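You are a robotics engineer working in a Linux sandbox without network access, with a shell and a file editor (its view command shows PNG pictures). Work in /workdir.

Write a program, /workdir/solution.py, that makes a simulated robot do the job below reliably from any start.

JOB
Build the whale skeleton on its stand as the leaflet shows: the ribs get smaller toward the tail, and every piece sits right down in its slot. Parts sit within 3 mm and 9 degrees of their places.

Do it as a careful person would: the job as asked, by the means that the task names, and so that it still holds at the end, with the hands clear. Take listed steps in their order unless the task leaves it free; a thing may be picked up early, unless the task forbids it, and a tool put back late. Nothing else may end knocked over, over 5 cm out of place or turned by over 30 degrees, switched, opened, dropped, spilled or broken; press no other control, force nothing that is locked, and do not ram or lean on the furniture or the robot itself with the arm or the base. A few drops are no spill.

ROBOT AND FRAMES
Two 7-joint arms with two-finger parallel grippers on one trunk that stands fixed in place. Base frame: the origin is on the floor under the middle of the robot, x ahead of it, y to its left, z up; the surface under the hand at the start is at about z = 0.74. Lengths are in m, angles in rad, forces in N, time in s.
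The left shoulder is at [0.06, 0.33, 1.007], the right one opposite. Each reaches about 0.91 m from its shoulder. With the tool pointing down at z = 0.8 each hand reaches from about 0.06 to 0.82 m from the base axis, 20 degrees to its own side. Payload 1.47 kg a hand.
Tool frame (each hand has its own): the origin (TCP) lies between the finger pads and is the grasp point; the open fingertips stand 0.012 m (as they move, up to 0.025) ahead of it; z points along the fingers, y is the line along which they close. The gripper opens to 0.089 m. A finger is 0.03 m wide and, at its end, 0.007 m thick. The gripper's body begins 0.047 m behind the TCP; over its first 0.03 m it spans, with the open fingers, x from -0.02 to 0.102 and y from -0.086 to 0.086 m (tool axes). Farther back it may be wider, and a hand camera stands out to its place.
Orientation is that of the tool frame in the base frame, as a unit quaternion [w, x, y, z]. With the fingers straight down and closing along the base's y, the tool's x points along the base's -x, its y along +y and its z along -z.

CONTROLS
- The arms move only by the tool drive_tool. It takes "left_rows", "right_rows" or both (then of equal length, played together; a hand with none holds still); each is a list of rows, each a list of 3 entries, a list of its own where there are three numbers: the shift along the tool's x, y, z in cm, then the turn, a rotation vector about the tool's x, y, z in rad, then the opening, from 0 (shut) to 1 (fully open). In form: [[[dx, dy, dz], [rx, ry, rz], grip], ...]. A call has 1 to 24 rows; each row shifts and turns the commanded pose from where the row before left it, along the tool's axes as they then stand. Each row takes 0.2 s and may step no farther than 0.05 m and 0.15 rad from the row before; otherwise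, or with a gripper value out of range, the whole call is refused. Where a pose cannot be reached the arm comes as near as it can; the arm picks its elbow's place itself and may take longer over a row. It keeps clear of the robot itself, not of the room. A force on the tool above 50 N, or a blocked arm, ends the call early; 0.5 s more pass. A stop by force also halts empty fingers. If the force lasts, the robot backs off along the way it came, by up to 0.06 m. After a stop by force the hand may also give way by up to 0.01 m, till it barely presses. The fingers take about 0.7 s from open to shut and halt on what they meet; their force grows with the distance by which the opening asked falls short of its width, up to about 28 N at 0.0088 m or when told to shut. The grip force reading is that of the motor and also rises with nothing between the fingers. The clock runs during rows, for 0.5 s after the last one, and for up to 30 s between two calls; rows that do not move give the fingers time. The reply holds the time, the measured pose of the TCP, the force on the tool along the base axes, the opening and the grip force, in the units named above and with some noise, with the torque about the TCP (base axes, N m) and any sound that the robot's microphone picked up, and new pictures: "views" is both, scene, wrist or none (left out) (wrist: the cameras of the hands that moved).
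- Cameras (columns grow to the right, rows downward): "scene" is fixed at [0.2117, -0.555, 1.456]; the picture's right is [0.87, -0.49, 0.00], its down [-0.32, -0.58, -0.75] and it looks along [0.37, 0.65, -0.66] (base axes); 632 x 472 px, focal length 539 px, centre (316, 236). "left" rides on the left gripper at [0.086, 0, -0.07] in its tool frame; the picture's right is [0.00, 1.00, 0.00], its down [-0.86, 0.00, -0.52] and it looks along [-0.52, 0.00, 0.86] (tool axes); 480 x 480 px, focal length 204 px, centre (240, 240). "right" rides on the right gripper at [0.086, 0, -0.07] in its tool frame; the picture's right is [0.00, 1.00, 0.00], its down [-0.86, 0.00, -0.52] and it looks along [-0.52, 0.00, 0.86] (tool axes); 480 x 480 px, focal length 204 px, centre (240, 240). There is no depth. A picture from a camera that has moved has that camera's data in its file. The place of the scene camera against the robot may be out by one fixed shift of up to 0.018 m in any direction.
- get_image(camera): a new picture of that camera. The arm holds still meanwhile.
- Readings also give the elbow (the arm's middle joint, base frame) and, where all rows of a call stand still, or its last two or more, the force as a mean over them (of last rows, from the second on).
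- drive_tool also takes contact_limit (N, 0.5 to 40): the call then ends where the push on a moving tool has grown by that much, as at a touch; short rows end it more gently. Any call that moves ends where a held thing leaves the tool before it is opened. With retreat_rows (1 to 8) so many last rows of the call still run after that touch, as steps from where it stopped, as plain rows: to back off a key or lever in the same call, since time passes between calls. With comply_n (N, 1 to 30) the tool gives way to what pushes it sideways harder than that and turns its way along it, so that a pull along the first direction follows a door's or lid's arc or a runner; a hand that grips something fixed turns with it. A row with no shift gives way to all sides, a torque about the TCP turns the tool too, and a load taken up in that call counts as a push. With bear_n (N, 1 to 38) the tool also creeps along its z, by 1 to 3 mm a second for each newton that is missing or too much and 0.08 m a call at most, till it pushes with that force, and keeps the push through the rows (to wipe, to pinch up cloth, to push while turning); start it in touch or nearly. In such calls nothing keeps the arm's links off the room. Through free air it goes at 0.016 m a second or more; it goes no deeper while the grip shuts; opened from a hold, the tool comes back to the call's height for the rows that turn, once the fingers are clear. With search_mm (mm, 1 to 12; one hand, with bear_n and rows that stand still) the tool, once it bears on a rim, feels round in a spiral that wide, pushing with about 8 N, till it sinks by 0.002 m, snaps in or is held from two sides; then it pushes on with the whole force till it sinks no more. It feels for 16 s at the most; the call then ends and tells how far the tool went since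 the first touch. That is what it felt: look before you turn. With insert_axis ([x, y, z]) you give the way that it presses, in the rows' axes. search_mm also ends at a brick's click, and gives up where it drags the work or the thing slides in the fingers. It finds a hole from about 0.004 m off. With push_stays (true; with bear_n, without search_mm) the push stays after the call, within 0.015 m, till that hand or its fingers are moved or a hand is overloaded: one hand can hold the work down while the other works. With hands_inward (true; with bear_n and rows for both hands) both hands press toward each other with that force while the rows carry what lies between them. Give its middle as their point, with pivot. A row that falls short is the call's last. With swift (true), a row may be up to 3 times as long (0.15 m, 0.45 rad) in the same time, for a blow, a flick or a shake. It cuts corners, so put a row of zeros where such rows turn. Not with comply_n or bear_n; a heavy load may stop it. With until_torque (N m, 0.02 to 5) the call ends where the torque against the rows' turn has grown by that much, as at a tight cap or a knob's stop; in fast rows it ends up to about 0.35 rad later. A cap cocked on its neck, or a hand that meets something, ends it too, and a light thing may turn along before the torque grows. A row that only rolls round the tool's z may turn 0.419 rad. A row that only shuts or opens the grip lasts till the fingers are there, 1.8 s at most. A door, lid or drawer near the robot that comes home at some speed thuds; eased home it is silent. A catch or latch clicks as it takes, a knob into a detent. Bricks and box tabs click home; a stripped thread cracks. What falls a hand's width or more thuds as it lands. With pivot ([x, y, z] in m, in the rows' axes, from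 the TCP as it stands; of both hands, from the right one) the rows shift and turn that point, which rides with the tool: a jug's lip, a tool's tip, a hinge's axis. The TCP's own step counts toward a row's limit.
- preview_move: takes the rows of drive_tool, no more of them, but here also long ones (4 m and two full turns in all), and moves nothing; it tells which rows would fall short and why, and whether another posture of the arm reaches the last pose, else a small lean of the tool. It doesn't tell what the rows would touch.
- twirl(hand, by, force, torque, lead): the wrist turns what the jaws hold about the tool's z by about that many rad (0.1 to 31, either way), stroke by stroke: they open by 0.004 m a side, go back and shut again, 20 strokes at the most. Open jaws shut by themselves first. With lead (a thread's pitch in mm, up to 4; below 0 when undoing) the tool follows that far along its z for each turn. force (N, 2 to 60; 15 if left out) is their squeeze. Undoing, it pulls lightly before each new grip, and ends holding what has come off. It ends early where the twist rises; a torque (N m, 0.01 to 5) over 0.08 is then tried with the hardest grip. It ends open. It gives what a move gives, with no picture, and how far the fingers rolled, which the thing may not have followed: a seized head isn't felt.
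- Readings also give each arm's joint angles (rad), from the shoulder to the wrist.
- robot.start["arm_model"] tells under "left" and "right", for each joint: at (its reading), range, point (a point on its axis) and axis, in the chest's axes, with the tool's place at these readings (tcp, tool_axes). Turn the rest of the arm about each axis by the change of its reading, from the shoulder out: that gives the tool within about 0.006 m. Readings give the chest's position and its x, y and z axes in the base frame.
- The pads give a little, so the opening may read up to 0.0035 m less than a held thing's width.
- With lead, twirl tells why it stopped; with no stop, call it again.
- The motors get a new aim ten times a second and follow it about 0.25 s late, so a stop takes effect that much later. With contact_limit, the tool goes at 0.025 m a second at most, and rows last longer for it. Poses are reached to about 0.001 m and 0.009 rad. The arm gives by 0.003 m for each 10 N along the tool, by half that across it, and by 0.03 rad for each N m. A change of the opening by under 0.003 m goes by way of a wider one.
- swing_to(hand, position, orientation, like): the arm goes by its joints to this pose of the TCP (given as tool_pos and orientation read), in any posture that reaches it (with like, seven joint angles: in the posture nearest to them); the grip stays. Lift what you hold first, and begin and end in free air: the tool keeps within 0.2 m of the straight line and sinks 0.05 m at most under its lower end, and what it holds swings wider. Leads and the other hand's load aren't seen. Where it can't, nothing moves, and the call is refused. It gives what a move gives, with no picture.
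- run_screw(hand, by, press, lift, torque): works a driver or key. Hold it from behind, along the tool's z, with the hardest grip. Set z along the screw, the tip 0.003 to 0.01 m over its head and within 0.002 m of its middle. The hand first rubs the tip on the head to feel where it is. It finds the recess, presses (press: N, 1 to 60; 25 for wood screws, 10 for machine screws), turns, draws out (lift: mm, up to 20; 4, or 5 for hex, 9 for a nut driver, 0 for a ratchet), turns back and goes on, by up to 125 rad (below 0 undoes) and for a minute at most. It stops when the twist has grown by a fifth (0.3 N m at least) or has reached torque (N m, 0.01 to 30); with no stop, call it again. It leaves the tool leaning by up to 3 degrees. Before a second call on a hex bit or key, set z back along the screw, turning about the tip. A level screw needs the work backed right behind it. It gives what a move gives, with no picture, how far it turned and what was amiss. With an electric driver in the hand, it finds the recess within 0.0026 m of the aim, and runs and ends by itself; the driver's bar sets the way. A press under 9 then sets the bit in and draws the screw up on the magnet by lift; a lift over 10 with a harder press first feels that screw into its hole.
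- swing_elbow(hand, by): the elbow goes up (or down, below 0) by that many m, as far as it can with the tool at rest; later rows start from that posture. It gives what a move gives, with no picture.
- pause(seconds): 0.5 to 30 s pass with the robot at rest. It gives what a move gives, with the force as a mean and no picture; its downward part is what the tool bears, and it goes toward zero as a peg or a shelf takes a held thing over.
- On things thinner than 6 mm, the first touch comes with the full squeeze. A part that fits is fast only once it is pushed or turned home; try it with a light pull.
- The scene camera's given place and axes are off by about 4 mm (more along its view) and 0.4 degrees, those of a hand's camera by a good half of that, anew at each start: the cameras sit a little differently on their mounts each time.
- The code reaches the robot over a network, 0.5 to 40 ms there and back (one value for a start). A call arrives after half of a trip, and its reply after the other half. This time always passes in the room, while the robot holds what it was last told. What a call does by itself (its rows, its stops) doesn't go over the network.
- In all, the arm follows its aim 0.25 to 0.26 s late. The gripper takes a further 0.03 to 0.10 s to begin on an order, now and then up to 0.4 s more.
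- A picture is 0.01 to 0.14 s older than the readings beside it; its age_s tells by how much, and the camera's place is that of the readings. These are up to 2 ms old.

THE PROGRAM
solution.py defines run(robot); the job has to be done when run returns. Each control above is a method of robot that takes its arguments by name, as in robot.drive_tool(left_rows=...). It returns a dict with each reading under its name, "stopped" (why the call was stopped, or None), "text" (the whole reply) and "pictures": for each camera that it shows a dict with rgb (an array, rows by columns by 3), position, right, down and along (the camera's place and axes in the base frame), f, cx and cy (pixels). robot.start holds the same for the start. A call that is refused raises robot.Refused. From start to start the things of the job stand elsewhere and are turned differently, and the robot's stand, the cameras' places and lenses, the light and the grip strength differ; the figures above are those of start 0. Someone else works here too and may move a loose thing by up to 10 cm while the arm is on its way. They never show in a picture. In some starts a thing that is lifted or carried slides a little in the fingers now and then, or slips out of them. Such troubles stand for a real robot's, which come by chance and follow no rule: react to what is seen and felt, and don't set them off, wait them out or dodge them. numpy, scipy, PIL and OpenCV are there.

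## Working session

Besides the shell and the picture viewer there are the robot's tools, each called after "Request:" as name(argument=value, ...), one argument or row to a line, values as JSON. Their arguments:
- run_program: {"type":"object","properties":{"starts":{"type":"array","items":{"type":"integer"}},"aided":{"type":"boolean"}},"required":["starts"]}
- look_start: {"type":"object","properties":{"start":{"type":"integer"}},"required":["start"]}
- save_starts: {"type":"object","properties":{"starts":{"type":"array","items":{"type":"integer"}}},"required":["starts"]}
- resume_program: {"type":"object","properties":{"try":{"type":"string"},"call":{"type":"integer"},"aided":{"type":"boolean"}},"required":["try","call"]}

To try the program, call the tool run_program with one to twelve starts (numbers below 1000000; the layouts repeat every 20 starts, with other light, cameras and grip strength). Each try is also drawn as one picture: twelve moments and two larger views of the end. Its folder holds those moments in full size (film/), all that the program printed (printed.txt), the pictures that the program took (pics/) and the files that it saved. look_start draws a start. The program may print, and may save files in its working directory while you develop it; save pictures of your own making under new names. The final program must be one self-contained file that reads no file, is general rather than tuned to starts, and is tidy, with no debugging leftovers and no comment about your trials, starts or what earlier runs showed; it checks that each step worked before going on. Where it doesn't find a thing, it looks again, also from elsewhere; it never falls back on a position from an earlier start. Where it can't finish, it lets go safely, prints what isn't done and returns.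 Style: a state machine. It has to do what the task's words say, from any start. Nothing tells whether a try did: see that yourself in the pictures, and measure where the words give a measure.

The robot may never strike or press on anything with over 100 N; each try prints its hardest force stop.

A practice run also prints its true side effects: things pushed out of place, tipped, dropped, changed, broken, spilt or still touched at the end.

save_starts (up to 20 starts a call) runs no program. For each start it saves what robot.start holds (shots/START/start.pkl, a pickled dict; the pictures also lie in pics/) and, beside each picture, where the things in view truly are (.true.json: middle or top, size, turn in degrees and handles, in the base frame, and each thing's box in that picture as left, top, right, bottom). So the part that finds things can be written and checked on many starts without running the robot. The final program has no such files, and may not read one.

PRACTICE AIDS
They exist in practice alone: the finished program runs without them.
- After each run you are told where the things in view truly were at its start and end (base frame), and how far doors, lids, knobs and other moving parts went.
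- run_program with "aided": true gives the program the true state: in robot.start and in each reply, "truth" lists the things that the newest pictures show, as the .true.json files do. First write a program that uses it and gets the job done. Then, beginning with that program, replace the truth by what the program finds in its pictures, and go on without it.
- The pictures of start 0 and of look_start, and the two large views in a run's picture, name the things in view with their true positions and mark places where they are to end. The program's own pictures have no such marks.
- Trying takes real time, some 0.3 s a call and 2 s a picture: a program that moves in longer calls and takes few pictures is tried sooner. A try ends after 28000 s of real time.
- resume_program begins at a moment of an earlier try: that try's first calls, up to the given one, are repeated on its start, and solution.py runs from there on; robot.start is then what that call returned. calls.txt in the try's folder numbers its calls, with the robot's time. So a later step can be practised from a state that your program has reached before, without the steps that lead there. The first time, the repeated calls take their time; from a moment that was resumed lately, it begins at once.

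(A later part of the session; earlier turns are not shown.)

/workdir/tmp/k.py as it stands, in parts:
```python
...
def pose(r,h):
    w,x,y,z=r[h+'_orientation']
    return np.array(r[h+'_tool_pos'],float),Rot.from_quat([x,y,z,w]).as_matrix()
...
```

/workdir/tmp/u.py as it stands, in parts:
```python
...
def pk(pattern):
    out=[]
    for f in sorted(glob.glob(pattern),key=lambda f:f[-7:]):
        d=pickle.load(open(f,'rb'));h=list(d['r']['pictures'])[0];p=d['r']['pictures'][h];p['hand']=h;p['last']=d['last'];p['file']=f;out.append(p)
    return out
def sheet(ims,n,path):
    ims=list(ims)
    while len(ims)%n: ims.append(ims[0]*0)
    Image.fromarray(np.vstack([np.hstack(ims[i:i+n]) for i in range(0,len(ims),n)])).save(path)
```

View /workdir/tmp/a.png

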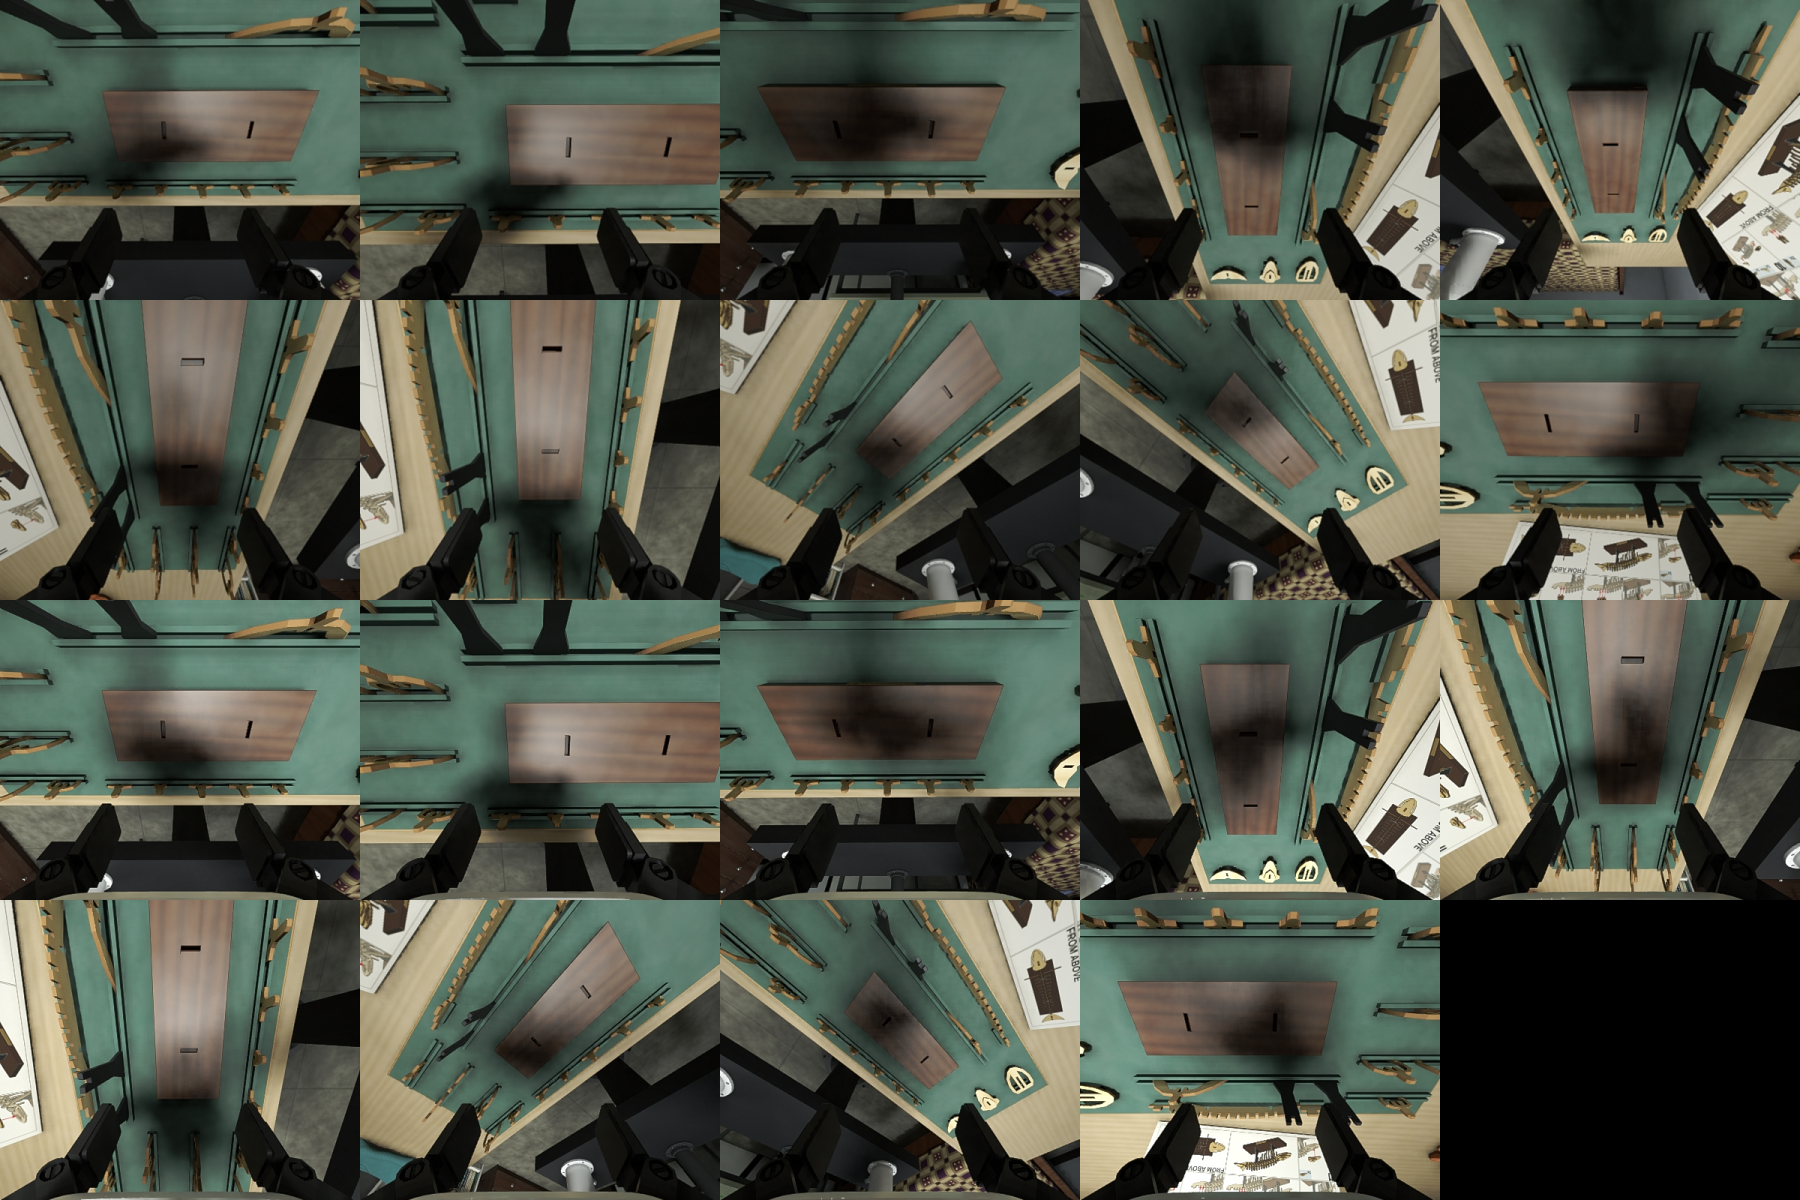

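View /workdir/tmp/b.png

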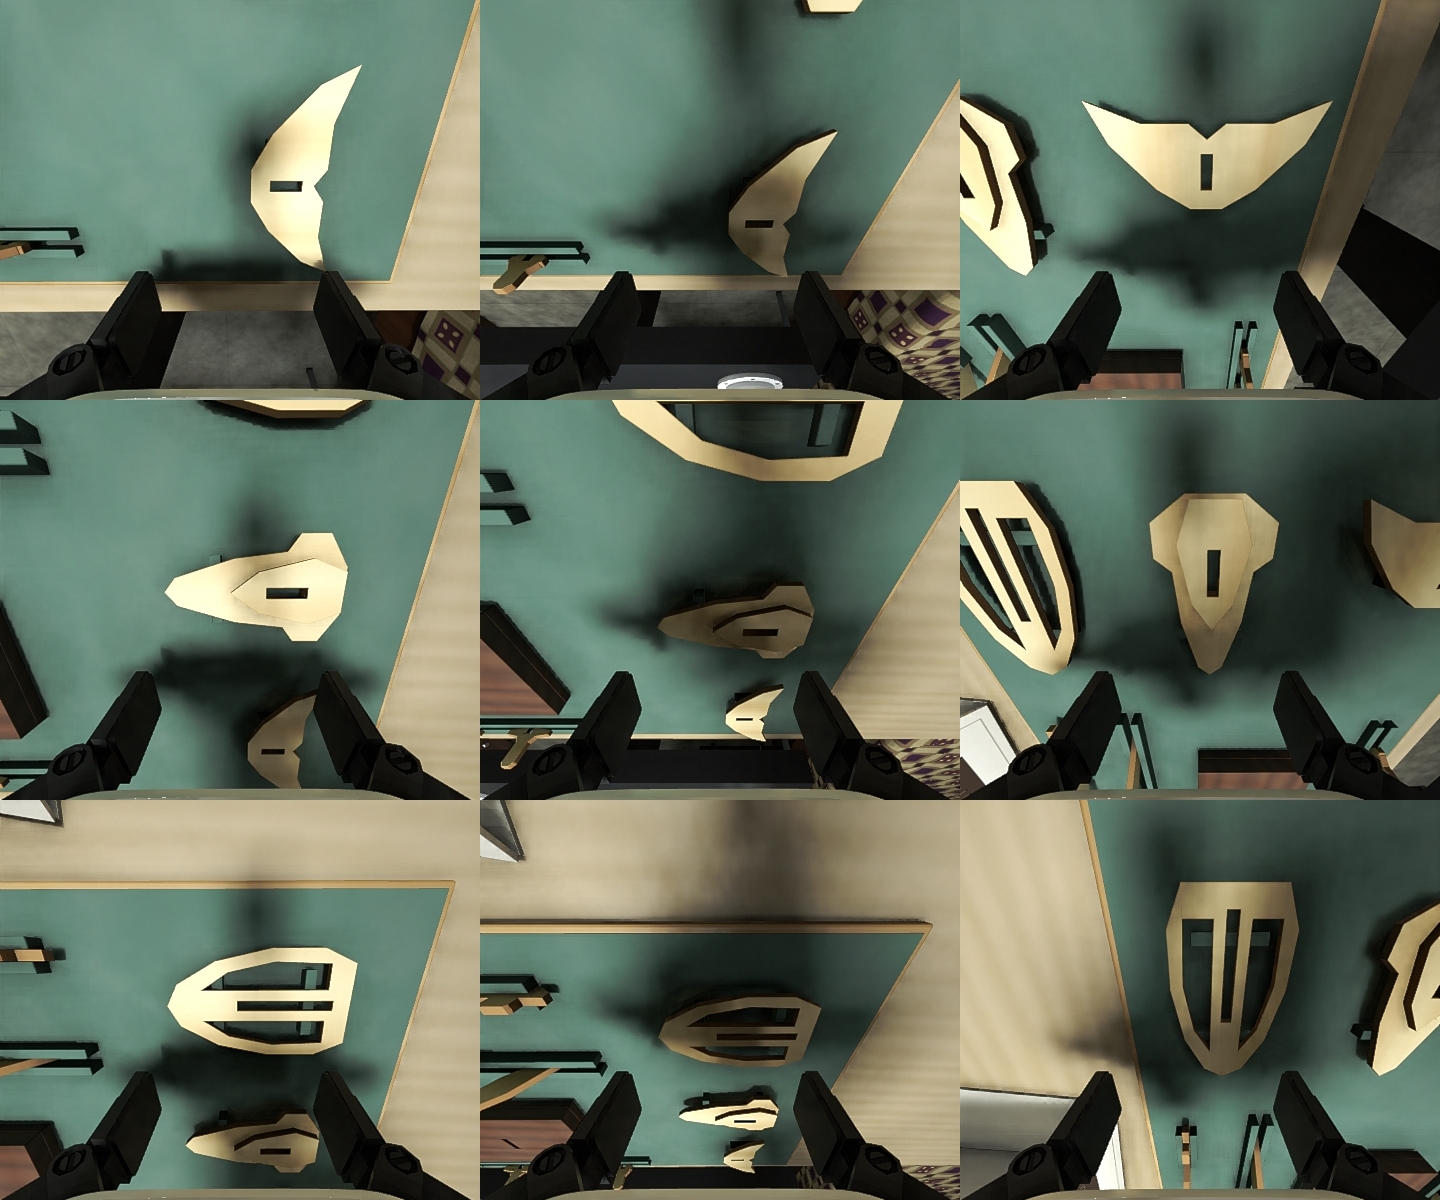

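View /workdir/tmp/c.png

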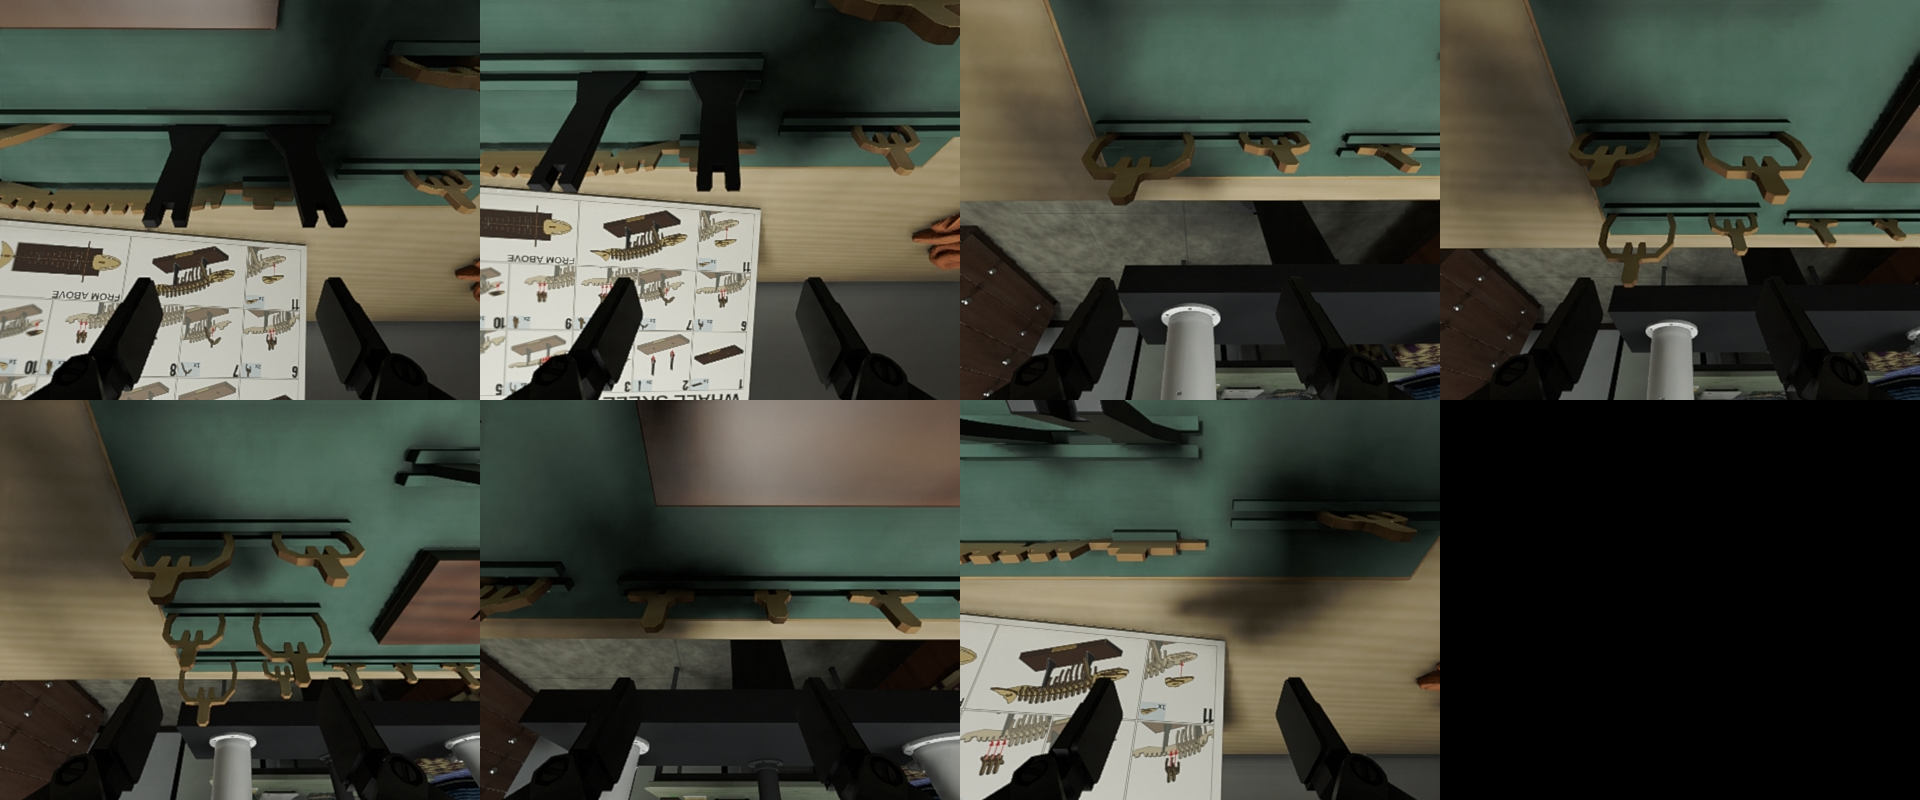

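```bash
cd /workdir/tmp; python3 - <<'E'
from u import *
from k import *
from scipy.optimize import least_squares
P=pk('../runs/007_start4/*.pkl')
for h in ('left','right'):
    Q=[p for p in P if p['hand']==h]
    T=[pose(p['last'],h) for p in Q]
    A=np.vstack([np.hstack([R,np.eye(3)]) for t,R in T]);b=np.concatenate([p['position']-t for p,(t,R) in zip(Q,T)])*1000
    x=np.linalg.lstsq(A,b,rcond=None)[0];print(h,x.round(2),(A@x-b).std())
    def res(v): return np.concatenate([Rot.from_matrix((Rot.from_rotvec(v[3:]).as_matrix()@R@Rot.from_rotvec(v[:3]).as_matrix()).T@np.array([p['right'],p['down'],p['along']]).T).as_rotvec(degrees=True) for p,(t,R) in zip(Q,T)])
    s=least_squares(res,np.r_[np.radians([-24.4,-24.4,87.6]),0,0,0]);print(np.degrees(s.x).round(3),s.fun.std());print(Rot.from_rotvec(s.x[:3]).as_matrix().round(4))
E
```

```text
left [ 85.62  -0.08 -70.48  -1.51   0.29   0.33] 0.15559145496158805
[-24.418 -24.366  87.517  -0.006   0.057  -0.086] 0.041364639659265616
[[ 0.0012 -0.856  -0.517 ]
 [ 1.      0.0009  0.0008]
 [-0.0003 -0.517   0.856 ]]
right [ 85.79  -0.03 -70.03  -0.15  -0.27  -0.3 ] 0.14737151139408605
[-24.414 -24.388  87.557   0.016   0.048  -0.033] 0.045064004250446744
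[[ 0.0004 -0.8559 -0.5171]
 [ 1.      0.0003  0.0004]
 [-0.0002 -0.5171  0.8559]]
```

```bash
cd /workdir; ls; ls runs; cat dev/lib0.py; cat dev/kin0.py; cat tmp/u.py
```

```text
dev
pics
runs
shots
solution.py
start0
tmp
002_start1
003_start6
004_start6
005_start4
006_start4
007_start4
import numpy as np, pickle
from scipy.spatial.transform import Rotation as Rot
np.set_printoptions(suppress=True,linewidth=200)
def pose(r,h):
    w,x,y,z=r[h+'_orientation']
    return np.array(r[h+'_tool_pos'],float),Rot.from_quat([x,y,z,w]).as_matrix()
def quat(R):
    x,y,z,w=Rot.from_matrix(R).as_quat();return [w,x,y,z]
DOWN=np.array([[-1,0,0],[0,1,0],[0,0,-1.]])
def ori(yaw=0,pitch=0,roll=0):
    return Rot.from_euler('z',yaw,degrees=True).as_matrix()@Rot.from_euler('y',-pitch,degrees=True).as_matrix()@Rot.from_euler('x',roll,degrees=True).as_matrix()@DOWN
CAM=np.array([0.086,0,-0.07])
class Bot:
    def __init__(s,robot):
        s.robot=robot;s.r=robot.start;s.grip={'left':1.,'right':1.};s.n=0
        s.cmd={h:pose(s.r,h) for h in s.grip}
    def rows(s,h,p1,R1,step=0.045,n=None):
        p,R=s.cmd[h]
        rv=Rot.from_matrix(R.T@R1).as_rotvec()
        n=n or max(1,int(np.ceil(max(np.linalg.norm(p1-p)/step,np.linalg.norm(rv)/0.14))))
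        rows=[]
        for i in range(n):
            Ri=R@Rot.from_rotvec(rv*i/n).as_matrix()
            rows.append([(Ri.T@(p1-p)/n*100).tolist(),(rv/n).tolist(),s.grip[h]])
        return rows
    def show(s,h,tag=''):
        p,R=pose(s.r,h);p1,R1=s.cmd[h]
        print(tag,h,'t',s.r['t'],'p',p,'err',np.round((p-p1)*1000,2),'deg',np.round(np.degrees(Rot.from_matrix(R@R1.T).as_rotvec()),2),'F',s.r[h+'_force'],'w',s.r[h+'_gripper_width'],'q',np.round(s.r[h+'_joint angles'],2),s.r['stopped'] or '')
    def go(s,h,p1,R1,step=0.045,n=None,hold=0,**kw):
        p1=np.array(p1,float)
        rows=s.rows(h,p1,R1,step,n)+[[[0,0,0],[0,0,0],s.grip[h]]]*hold
        for i in range(0,len(rows),24):
            s.r=s.robot.drive_tool(**{h+'_rows':rows[i:i+24]},**kw)
            if s.r['stopped']: break
        s.cmd[h]=(p1,R1)
        s.show(h,'go')
        if s.r['stopped']: s.cmd[h]=pose(s.r,h)
        return s.r
    def swing(s,h,p,R,like=None):
        kw={} if like is None else dict(like=list(like))
        s.r=s.robot.swing_to(hand=h,position=list(map(float,p)),orientation=quat(R),**kw)
        s.cmd[h]=(np.array(p,float),R);s.show(h,'swing')
    def pause(s,h,t=0.5):
        s.r=s.robot.pause(seconds=t);s.show(h,'pause')
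    def snap(s,cam,name=None):
        r=s.robot.get_image(camera=cam)
        s.n+=1
        pickle.dump(dict(r=r,last=s.r),open(f'{name or "snap"}_{s.n:03d}.pkl','wb'))
        return r
    def look(s,h,campos,R,name=None):
        s.go(h,np.array(campos)-R@CAM,R,hold=2)
        return s.snap(h,name)
    def rel(s,h,p1,R1,step=0.045,hold=0,tag='rel',**kw):
        "move by the difference to the measured pose"
        s.cmd[h]=pose(s.r,h)
        return s.go(h,p1,R1,step,hold=hold,**kw)
    def fine(s,h,p1,R1,n=2,step=0.045):
        s.rel(h,p1,R1,step,hold=1)
        for i in range(n): s.rel(h,p1,R1,hold=1)
    def set_grip(s,h,g):
        s.grip[h]=g;s.r=s.robot.drive_tool(**{h+'_rows':[[[0,0,0],[0,0,0],g]]});s.show(h,'grip');print('   gripforce',s.r[h+'_gripper_force'])
    def nat(b,h,p,R):
        K=Kin(b.robot.start,h)
        sy=0.33 if h=='left' else -0.33
        a=np.arctan2(p[1]-sy,p[0]-0.06)*(-1 if h=='left' else 1)
        best=None
        for q7 in (0,-1.5,1.5):
            q0=np.array([a,0,0,1.8,0,1.3,q7]);q,e=K.ik(np.array(p),R,q0,q0)
            if best is None or e<best[1]-1e-4: best=(q,e)
        b.swing(h,p,R,like=best[0])
    def view(b,h,cam,R,name):
        b.nat(h,np.array(cam)-R@CAM,R);b.pause(h);b.snap(h,name+'_'+h)
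class Kin:
    def __init__(s,start,h):
        m=start['arm_model'][h]
        s.at=np.array(m['at']);s.rng=np.array(m['range']);s.pt=np.array(m['point']);s.ax=np.array(m['axis'])
        s.ax/=np.linalg.norm(s.ax,axis=1)[:,None]
        s.tcp=np.array(m['tcp']);s.R0=np.array(m['tool_axes']).T
        s.cp=np.array(start['chest position']);s.cR=np.array(start['chest axes']).T
    def fk(s,q):
        R=s.cR.copy();t=s.cp.copy();P=[];A=[]
        for i in range(7):
            P.append(R@s.pt[i]+t);A.append(R@s.ax[i])
            Ri=Rot.from_rotvec(s.ax[i]*(q[i]-s.at[i])).as_matrix()
            t=t+R@(s.pt[i]-Ri@s.pt[i]);R=R@Ri
        return R@s.tcp+t,R@s.R0,np.array(P),np.array(A)
    def ik(s,p,Rt,q0,pref=None,it=100):
        q=np.array(q0,float)
        for k in range(it):
            x,R,P,A=s.fk(q)
            e=np.r_[p-x,0.3*Rot.from_matrix(Rt@R.T).as_rotvec()]
            J=np.vstack([np.cross(A,x-P).T,0.3*A.T])
            Jp=J.T@np.linalg.inv(J@J.T+1e-4*np.eye(6))
            dq=Jp@e
            if pref is not None and k<it*0.7: dq+=0.3*(np.eye(7)-Jp@J)@(np.array([1,0,3,0,1,0,0])/3*(pref-q))
            dq*=min(1,0.3/max(1e-9,np.abs(dq).max()))
            q=np.clip(q+dq,s.rng[:,0]+0.05,s.rng[:,1]-0.05)
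        return q,np.linalg.norm(e)
import json,pickle,numpy as np,cv2
from PIL import Image
def ray(p,u,v):
    d=np.array(p['along'])+np.array(p['right'])*(u-p['cx'])/p['f']+np.array(p['down'])*(v-p['cy'])/p['f']
    return d
def onz(p,u,v,z):
    d=ray(p,u,v);o=np.array(p['position']);return o+d*(z-o[2])/d[2]
def proj(p,X):
    d=np.asarray(X)-np.array(p['position']);w=d@np.array(p['along'])
    return np.stack([p['cx']+p['f']*(d@np.array(p['right']))/w,p['cy']+p['f']*(d@np.array(p['down']))/w],-1)
def tri(obs):
    A=np.zeros((3,3));b=np.zeros(3)
    for p,u,v in obs:
        d=ray(p,u,v);d/=np.linalg.norm(d);M=np.eye(3)-np.outer(d,d);A+=M;b+=M@np.array(p['position'])
    return np.linalg.solve(A,b)
def start(i): return pickle.load(open(f'/workdir/shots/{i}/start.pkl','rb'))
def load(path):
    p=json.load(open(path.replace('.png','.json')));p['rgb']=np.array(Image.open(path).convert('RGB'));return p
def ortho(p,o,ex,ey,w,h,res):
    gx,gy=np.meshgrid(np.arange(w)*res,np.arange(h)*res)
    X=np.asarray(o)+gx[...,None]*np.asarray(ex)+gy[...,None]*np.asarray(ey)
    uv=proj(p,X).astype(np.float32)
    return cv2.remap(p['rgb'],uv[...,0]-0.5,uv[...,1]-0.5,cv2.INTER_CUBIC)
def grid(im,x0,y0,res,sx=1,sy=1,step=5):
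    im=im.copy();h,w=im.shape[:2];ov=im.copy()
    for ax,(o,n,s) in enumerate(((x0,w,sx),(y0,h,sy))):
        lo,hi=sorted((o,o+s*n*res))
        for v in range(int(np.ceil(lo/step))*step,int(hi)+1,step):
            k=int(round((v-o)/s/res));col=(255,0,0) if v%10==0 else (0,120,255)
            if ax==0: cv2.line(ov,(k,0),(k,h),col,1)
            else: cv2.line(ov,(0,k),(w,k),col,1)
            if v%10==0: cv2.putText(im,str(v),(k+2,12) if ax==0 else (2,k-2),0,0.45,(255,255,0) ,1);cv2.putText(ov,str(v),(k+2,12) if ax==0 else (2,k-2),0,0.45,(255,0,255),1)
    return cv2.addWeighted(im,0.6,ov,0.4,0)
import glob
def pk(pattern):
    out=[]
    for f in sorted(glob.glob(pattern),key=lambda f:f[-7:]):
        d=pickle.load(open(f,'rb'));h=list(d['r']['pictures'])[0];p=d['r']['pictures'][h];p['hand']=h;p['last']=d['last'];p['file']=f;out.append(p)
    return out
def sheet(ims,n,path):
    ims=list(ims)
    while len(ims)%n: ims.append(ims[0]*0)
    Image.fromarray(np.vstack([np.hstack(ims[i:i+n]) for i in range(0,len(ims),n)])).save(path)
```

View /workdir/start0/pics/000_scene.png

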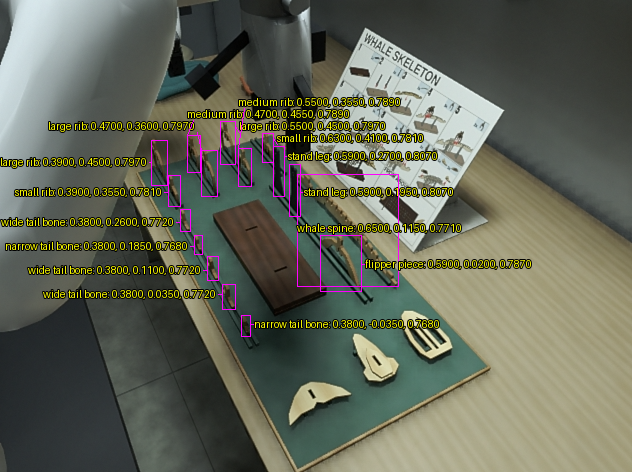

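```bash
cd /workdir; ls runs/007_start4 runs/005_start4 runs/004_start6 | head -150; ls tmp pics | head -100
```

```text
runs/004_start6:
base_013.pkl
base_014.pkl
base_015.pkl
calls.txt
film
film.png
flat_007.pkl
flat_008.pkl
flat_009.pkl
flat_010.pkl
flat_011.pkl
flat_012.pkl
leaf_001.pkl
leaf_002.pkl
leaf_003.pkl
leaf_004.pkl
leaf_005.pkl
leaf_006.pkl
pics
printed.txt
solution.py

runs/005_start4:
calls.txt
film
film.png
flipper_own_026.pkl
flipper_pre_025.pkl
flipper_show_027.pkl
flipper_show_028.pkl
large_own_006.pkl
large_pre_005.pkl
large_show_007.pkl
large_show_008.pkl
leg_own_002.pkl
leg_pre_001.pkl
leg_show_003.pkl
leg_show_004.pkl
medium_own_010.pkl
medium_pre_009.pkl
medium_show_011.pkl
medium_show_012.pkl
narrow_own_022.pkl
narrow_pre_021.pkl
narrow_show_023.pkl
narrow_show_024.pkl
pics
printed.txt
small_own_014.pkl
small_pre_013.pkl
small_show_015.pkl
small_show_016.pkl
solution.py
spine_own_030.pkl
spine_pre_029.pkl
spine_show_031.pkl
spine_show_032.pkl
spine_show_033.pkl
spine_show_034.pkl
spine_show_035.pkl
wide_own_018.pkl
wide_pre_017.pkl
wide_show_019.pkl
wide_show_020.pkl

runs/007_start4:
cal_left_001.pkl
cal_left_002.pkl
cal_left_003.pkl
cal_left_004.pkl
cal_left_005.pkl
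cal_left_006.pkl
cal_left_007.pkl
cal_left_008.pkl
cal_left_009.pkl
cal_left_010.pkl
cal_right_018.pkl
cal_right_019.pkl
cal_right_020.pkl
cal_right_021.pkl
cal_right_022.pkl
cal_right_023.pkl
cal_right_024.pkl
cal_right_025.pkl
cal_right_026.pkl
calls.txt
film
film.png
flat_right_027.pkl
flat_right_028.pkl
flat_right_029.pkl
flat_right_030.pkl
flat_right_031.pkl
flat_right_032.pkl
flat_right_033.pkl
flat_right_034.pkl
flat_right_035.pkl
grip_right_036.pkl
grip_right_037.pkl
grip_right_038.pkl
grip_right_039.pkl
grip_right_040.pkl
grip_right_041.pkl
grip_right_042.pkl
grip_right_043.pkl
grip_right_044.pkl
pics
printed.txt
rack_left_011.pkl
rack_left_012.pkl
rack_left_013.pkl
rack_left_014.pkl
rack_left_015.pkl
rack_left_016.pkl
rack_left_017.pkl
solution.py
pics:

tmp:
a.png
b.png
c.png
k.py
sc0.png
sc12.png
sc18.png
sc6.png
u.py
```

```bash
cd /workdir/tmp; cat > a1.py <<'E'
from u import *
P=pk('/workdir/runs/007_start4/cal_*.pkl')
print(len(P))
sheet([cv2.resize(p['rgb'],(320,320),interpolation=cv2.INTER_AREA) for p in P],5,'s1.png')
P=pk('/workdir/runs/007_start4/rack_*.pkl')+pk('/workdir/runs/007_start4/flat_*.pkl')
sheet([cv2.resize(p['rgb'],(400,400),interpolation=cv2.INTER_AREA) for p in P],4,'s2.png')
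E
python a1.py
```

```text
19
```

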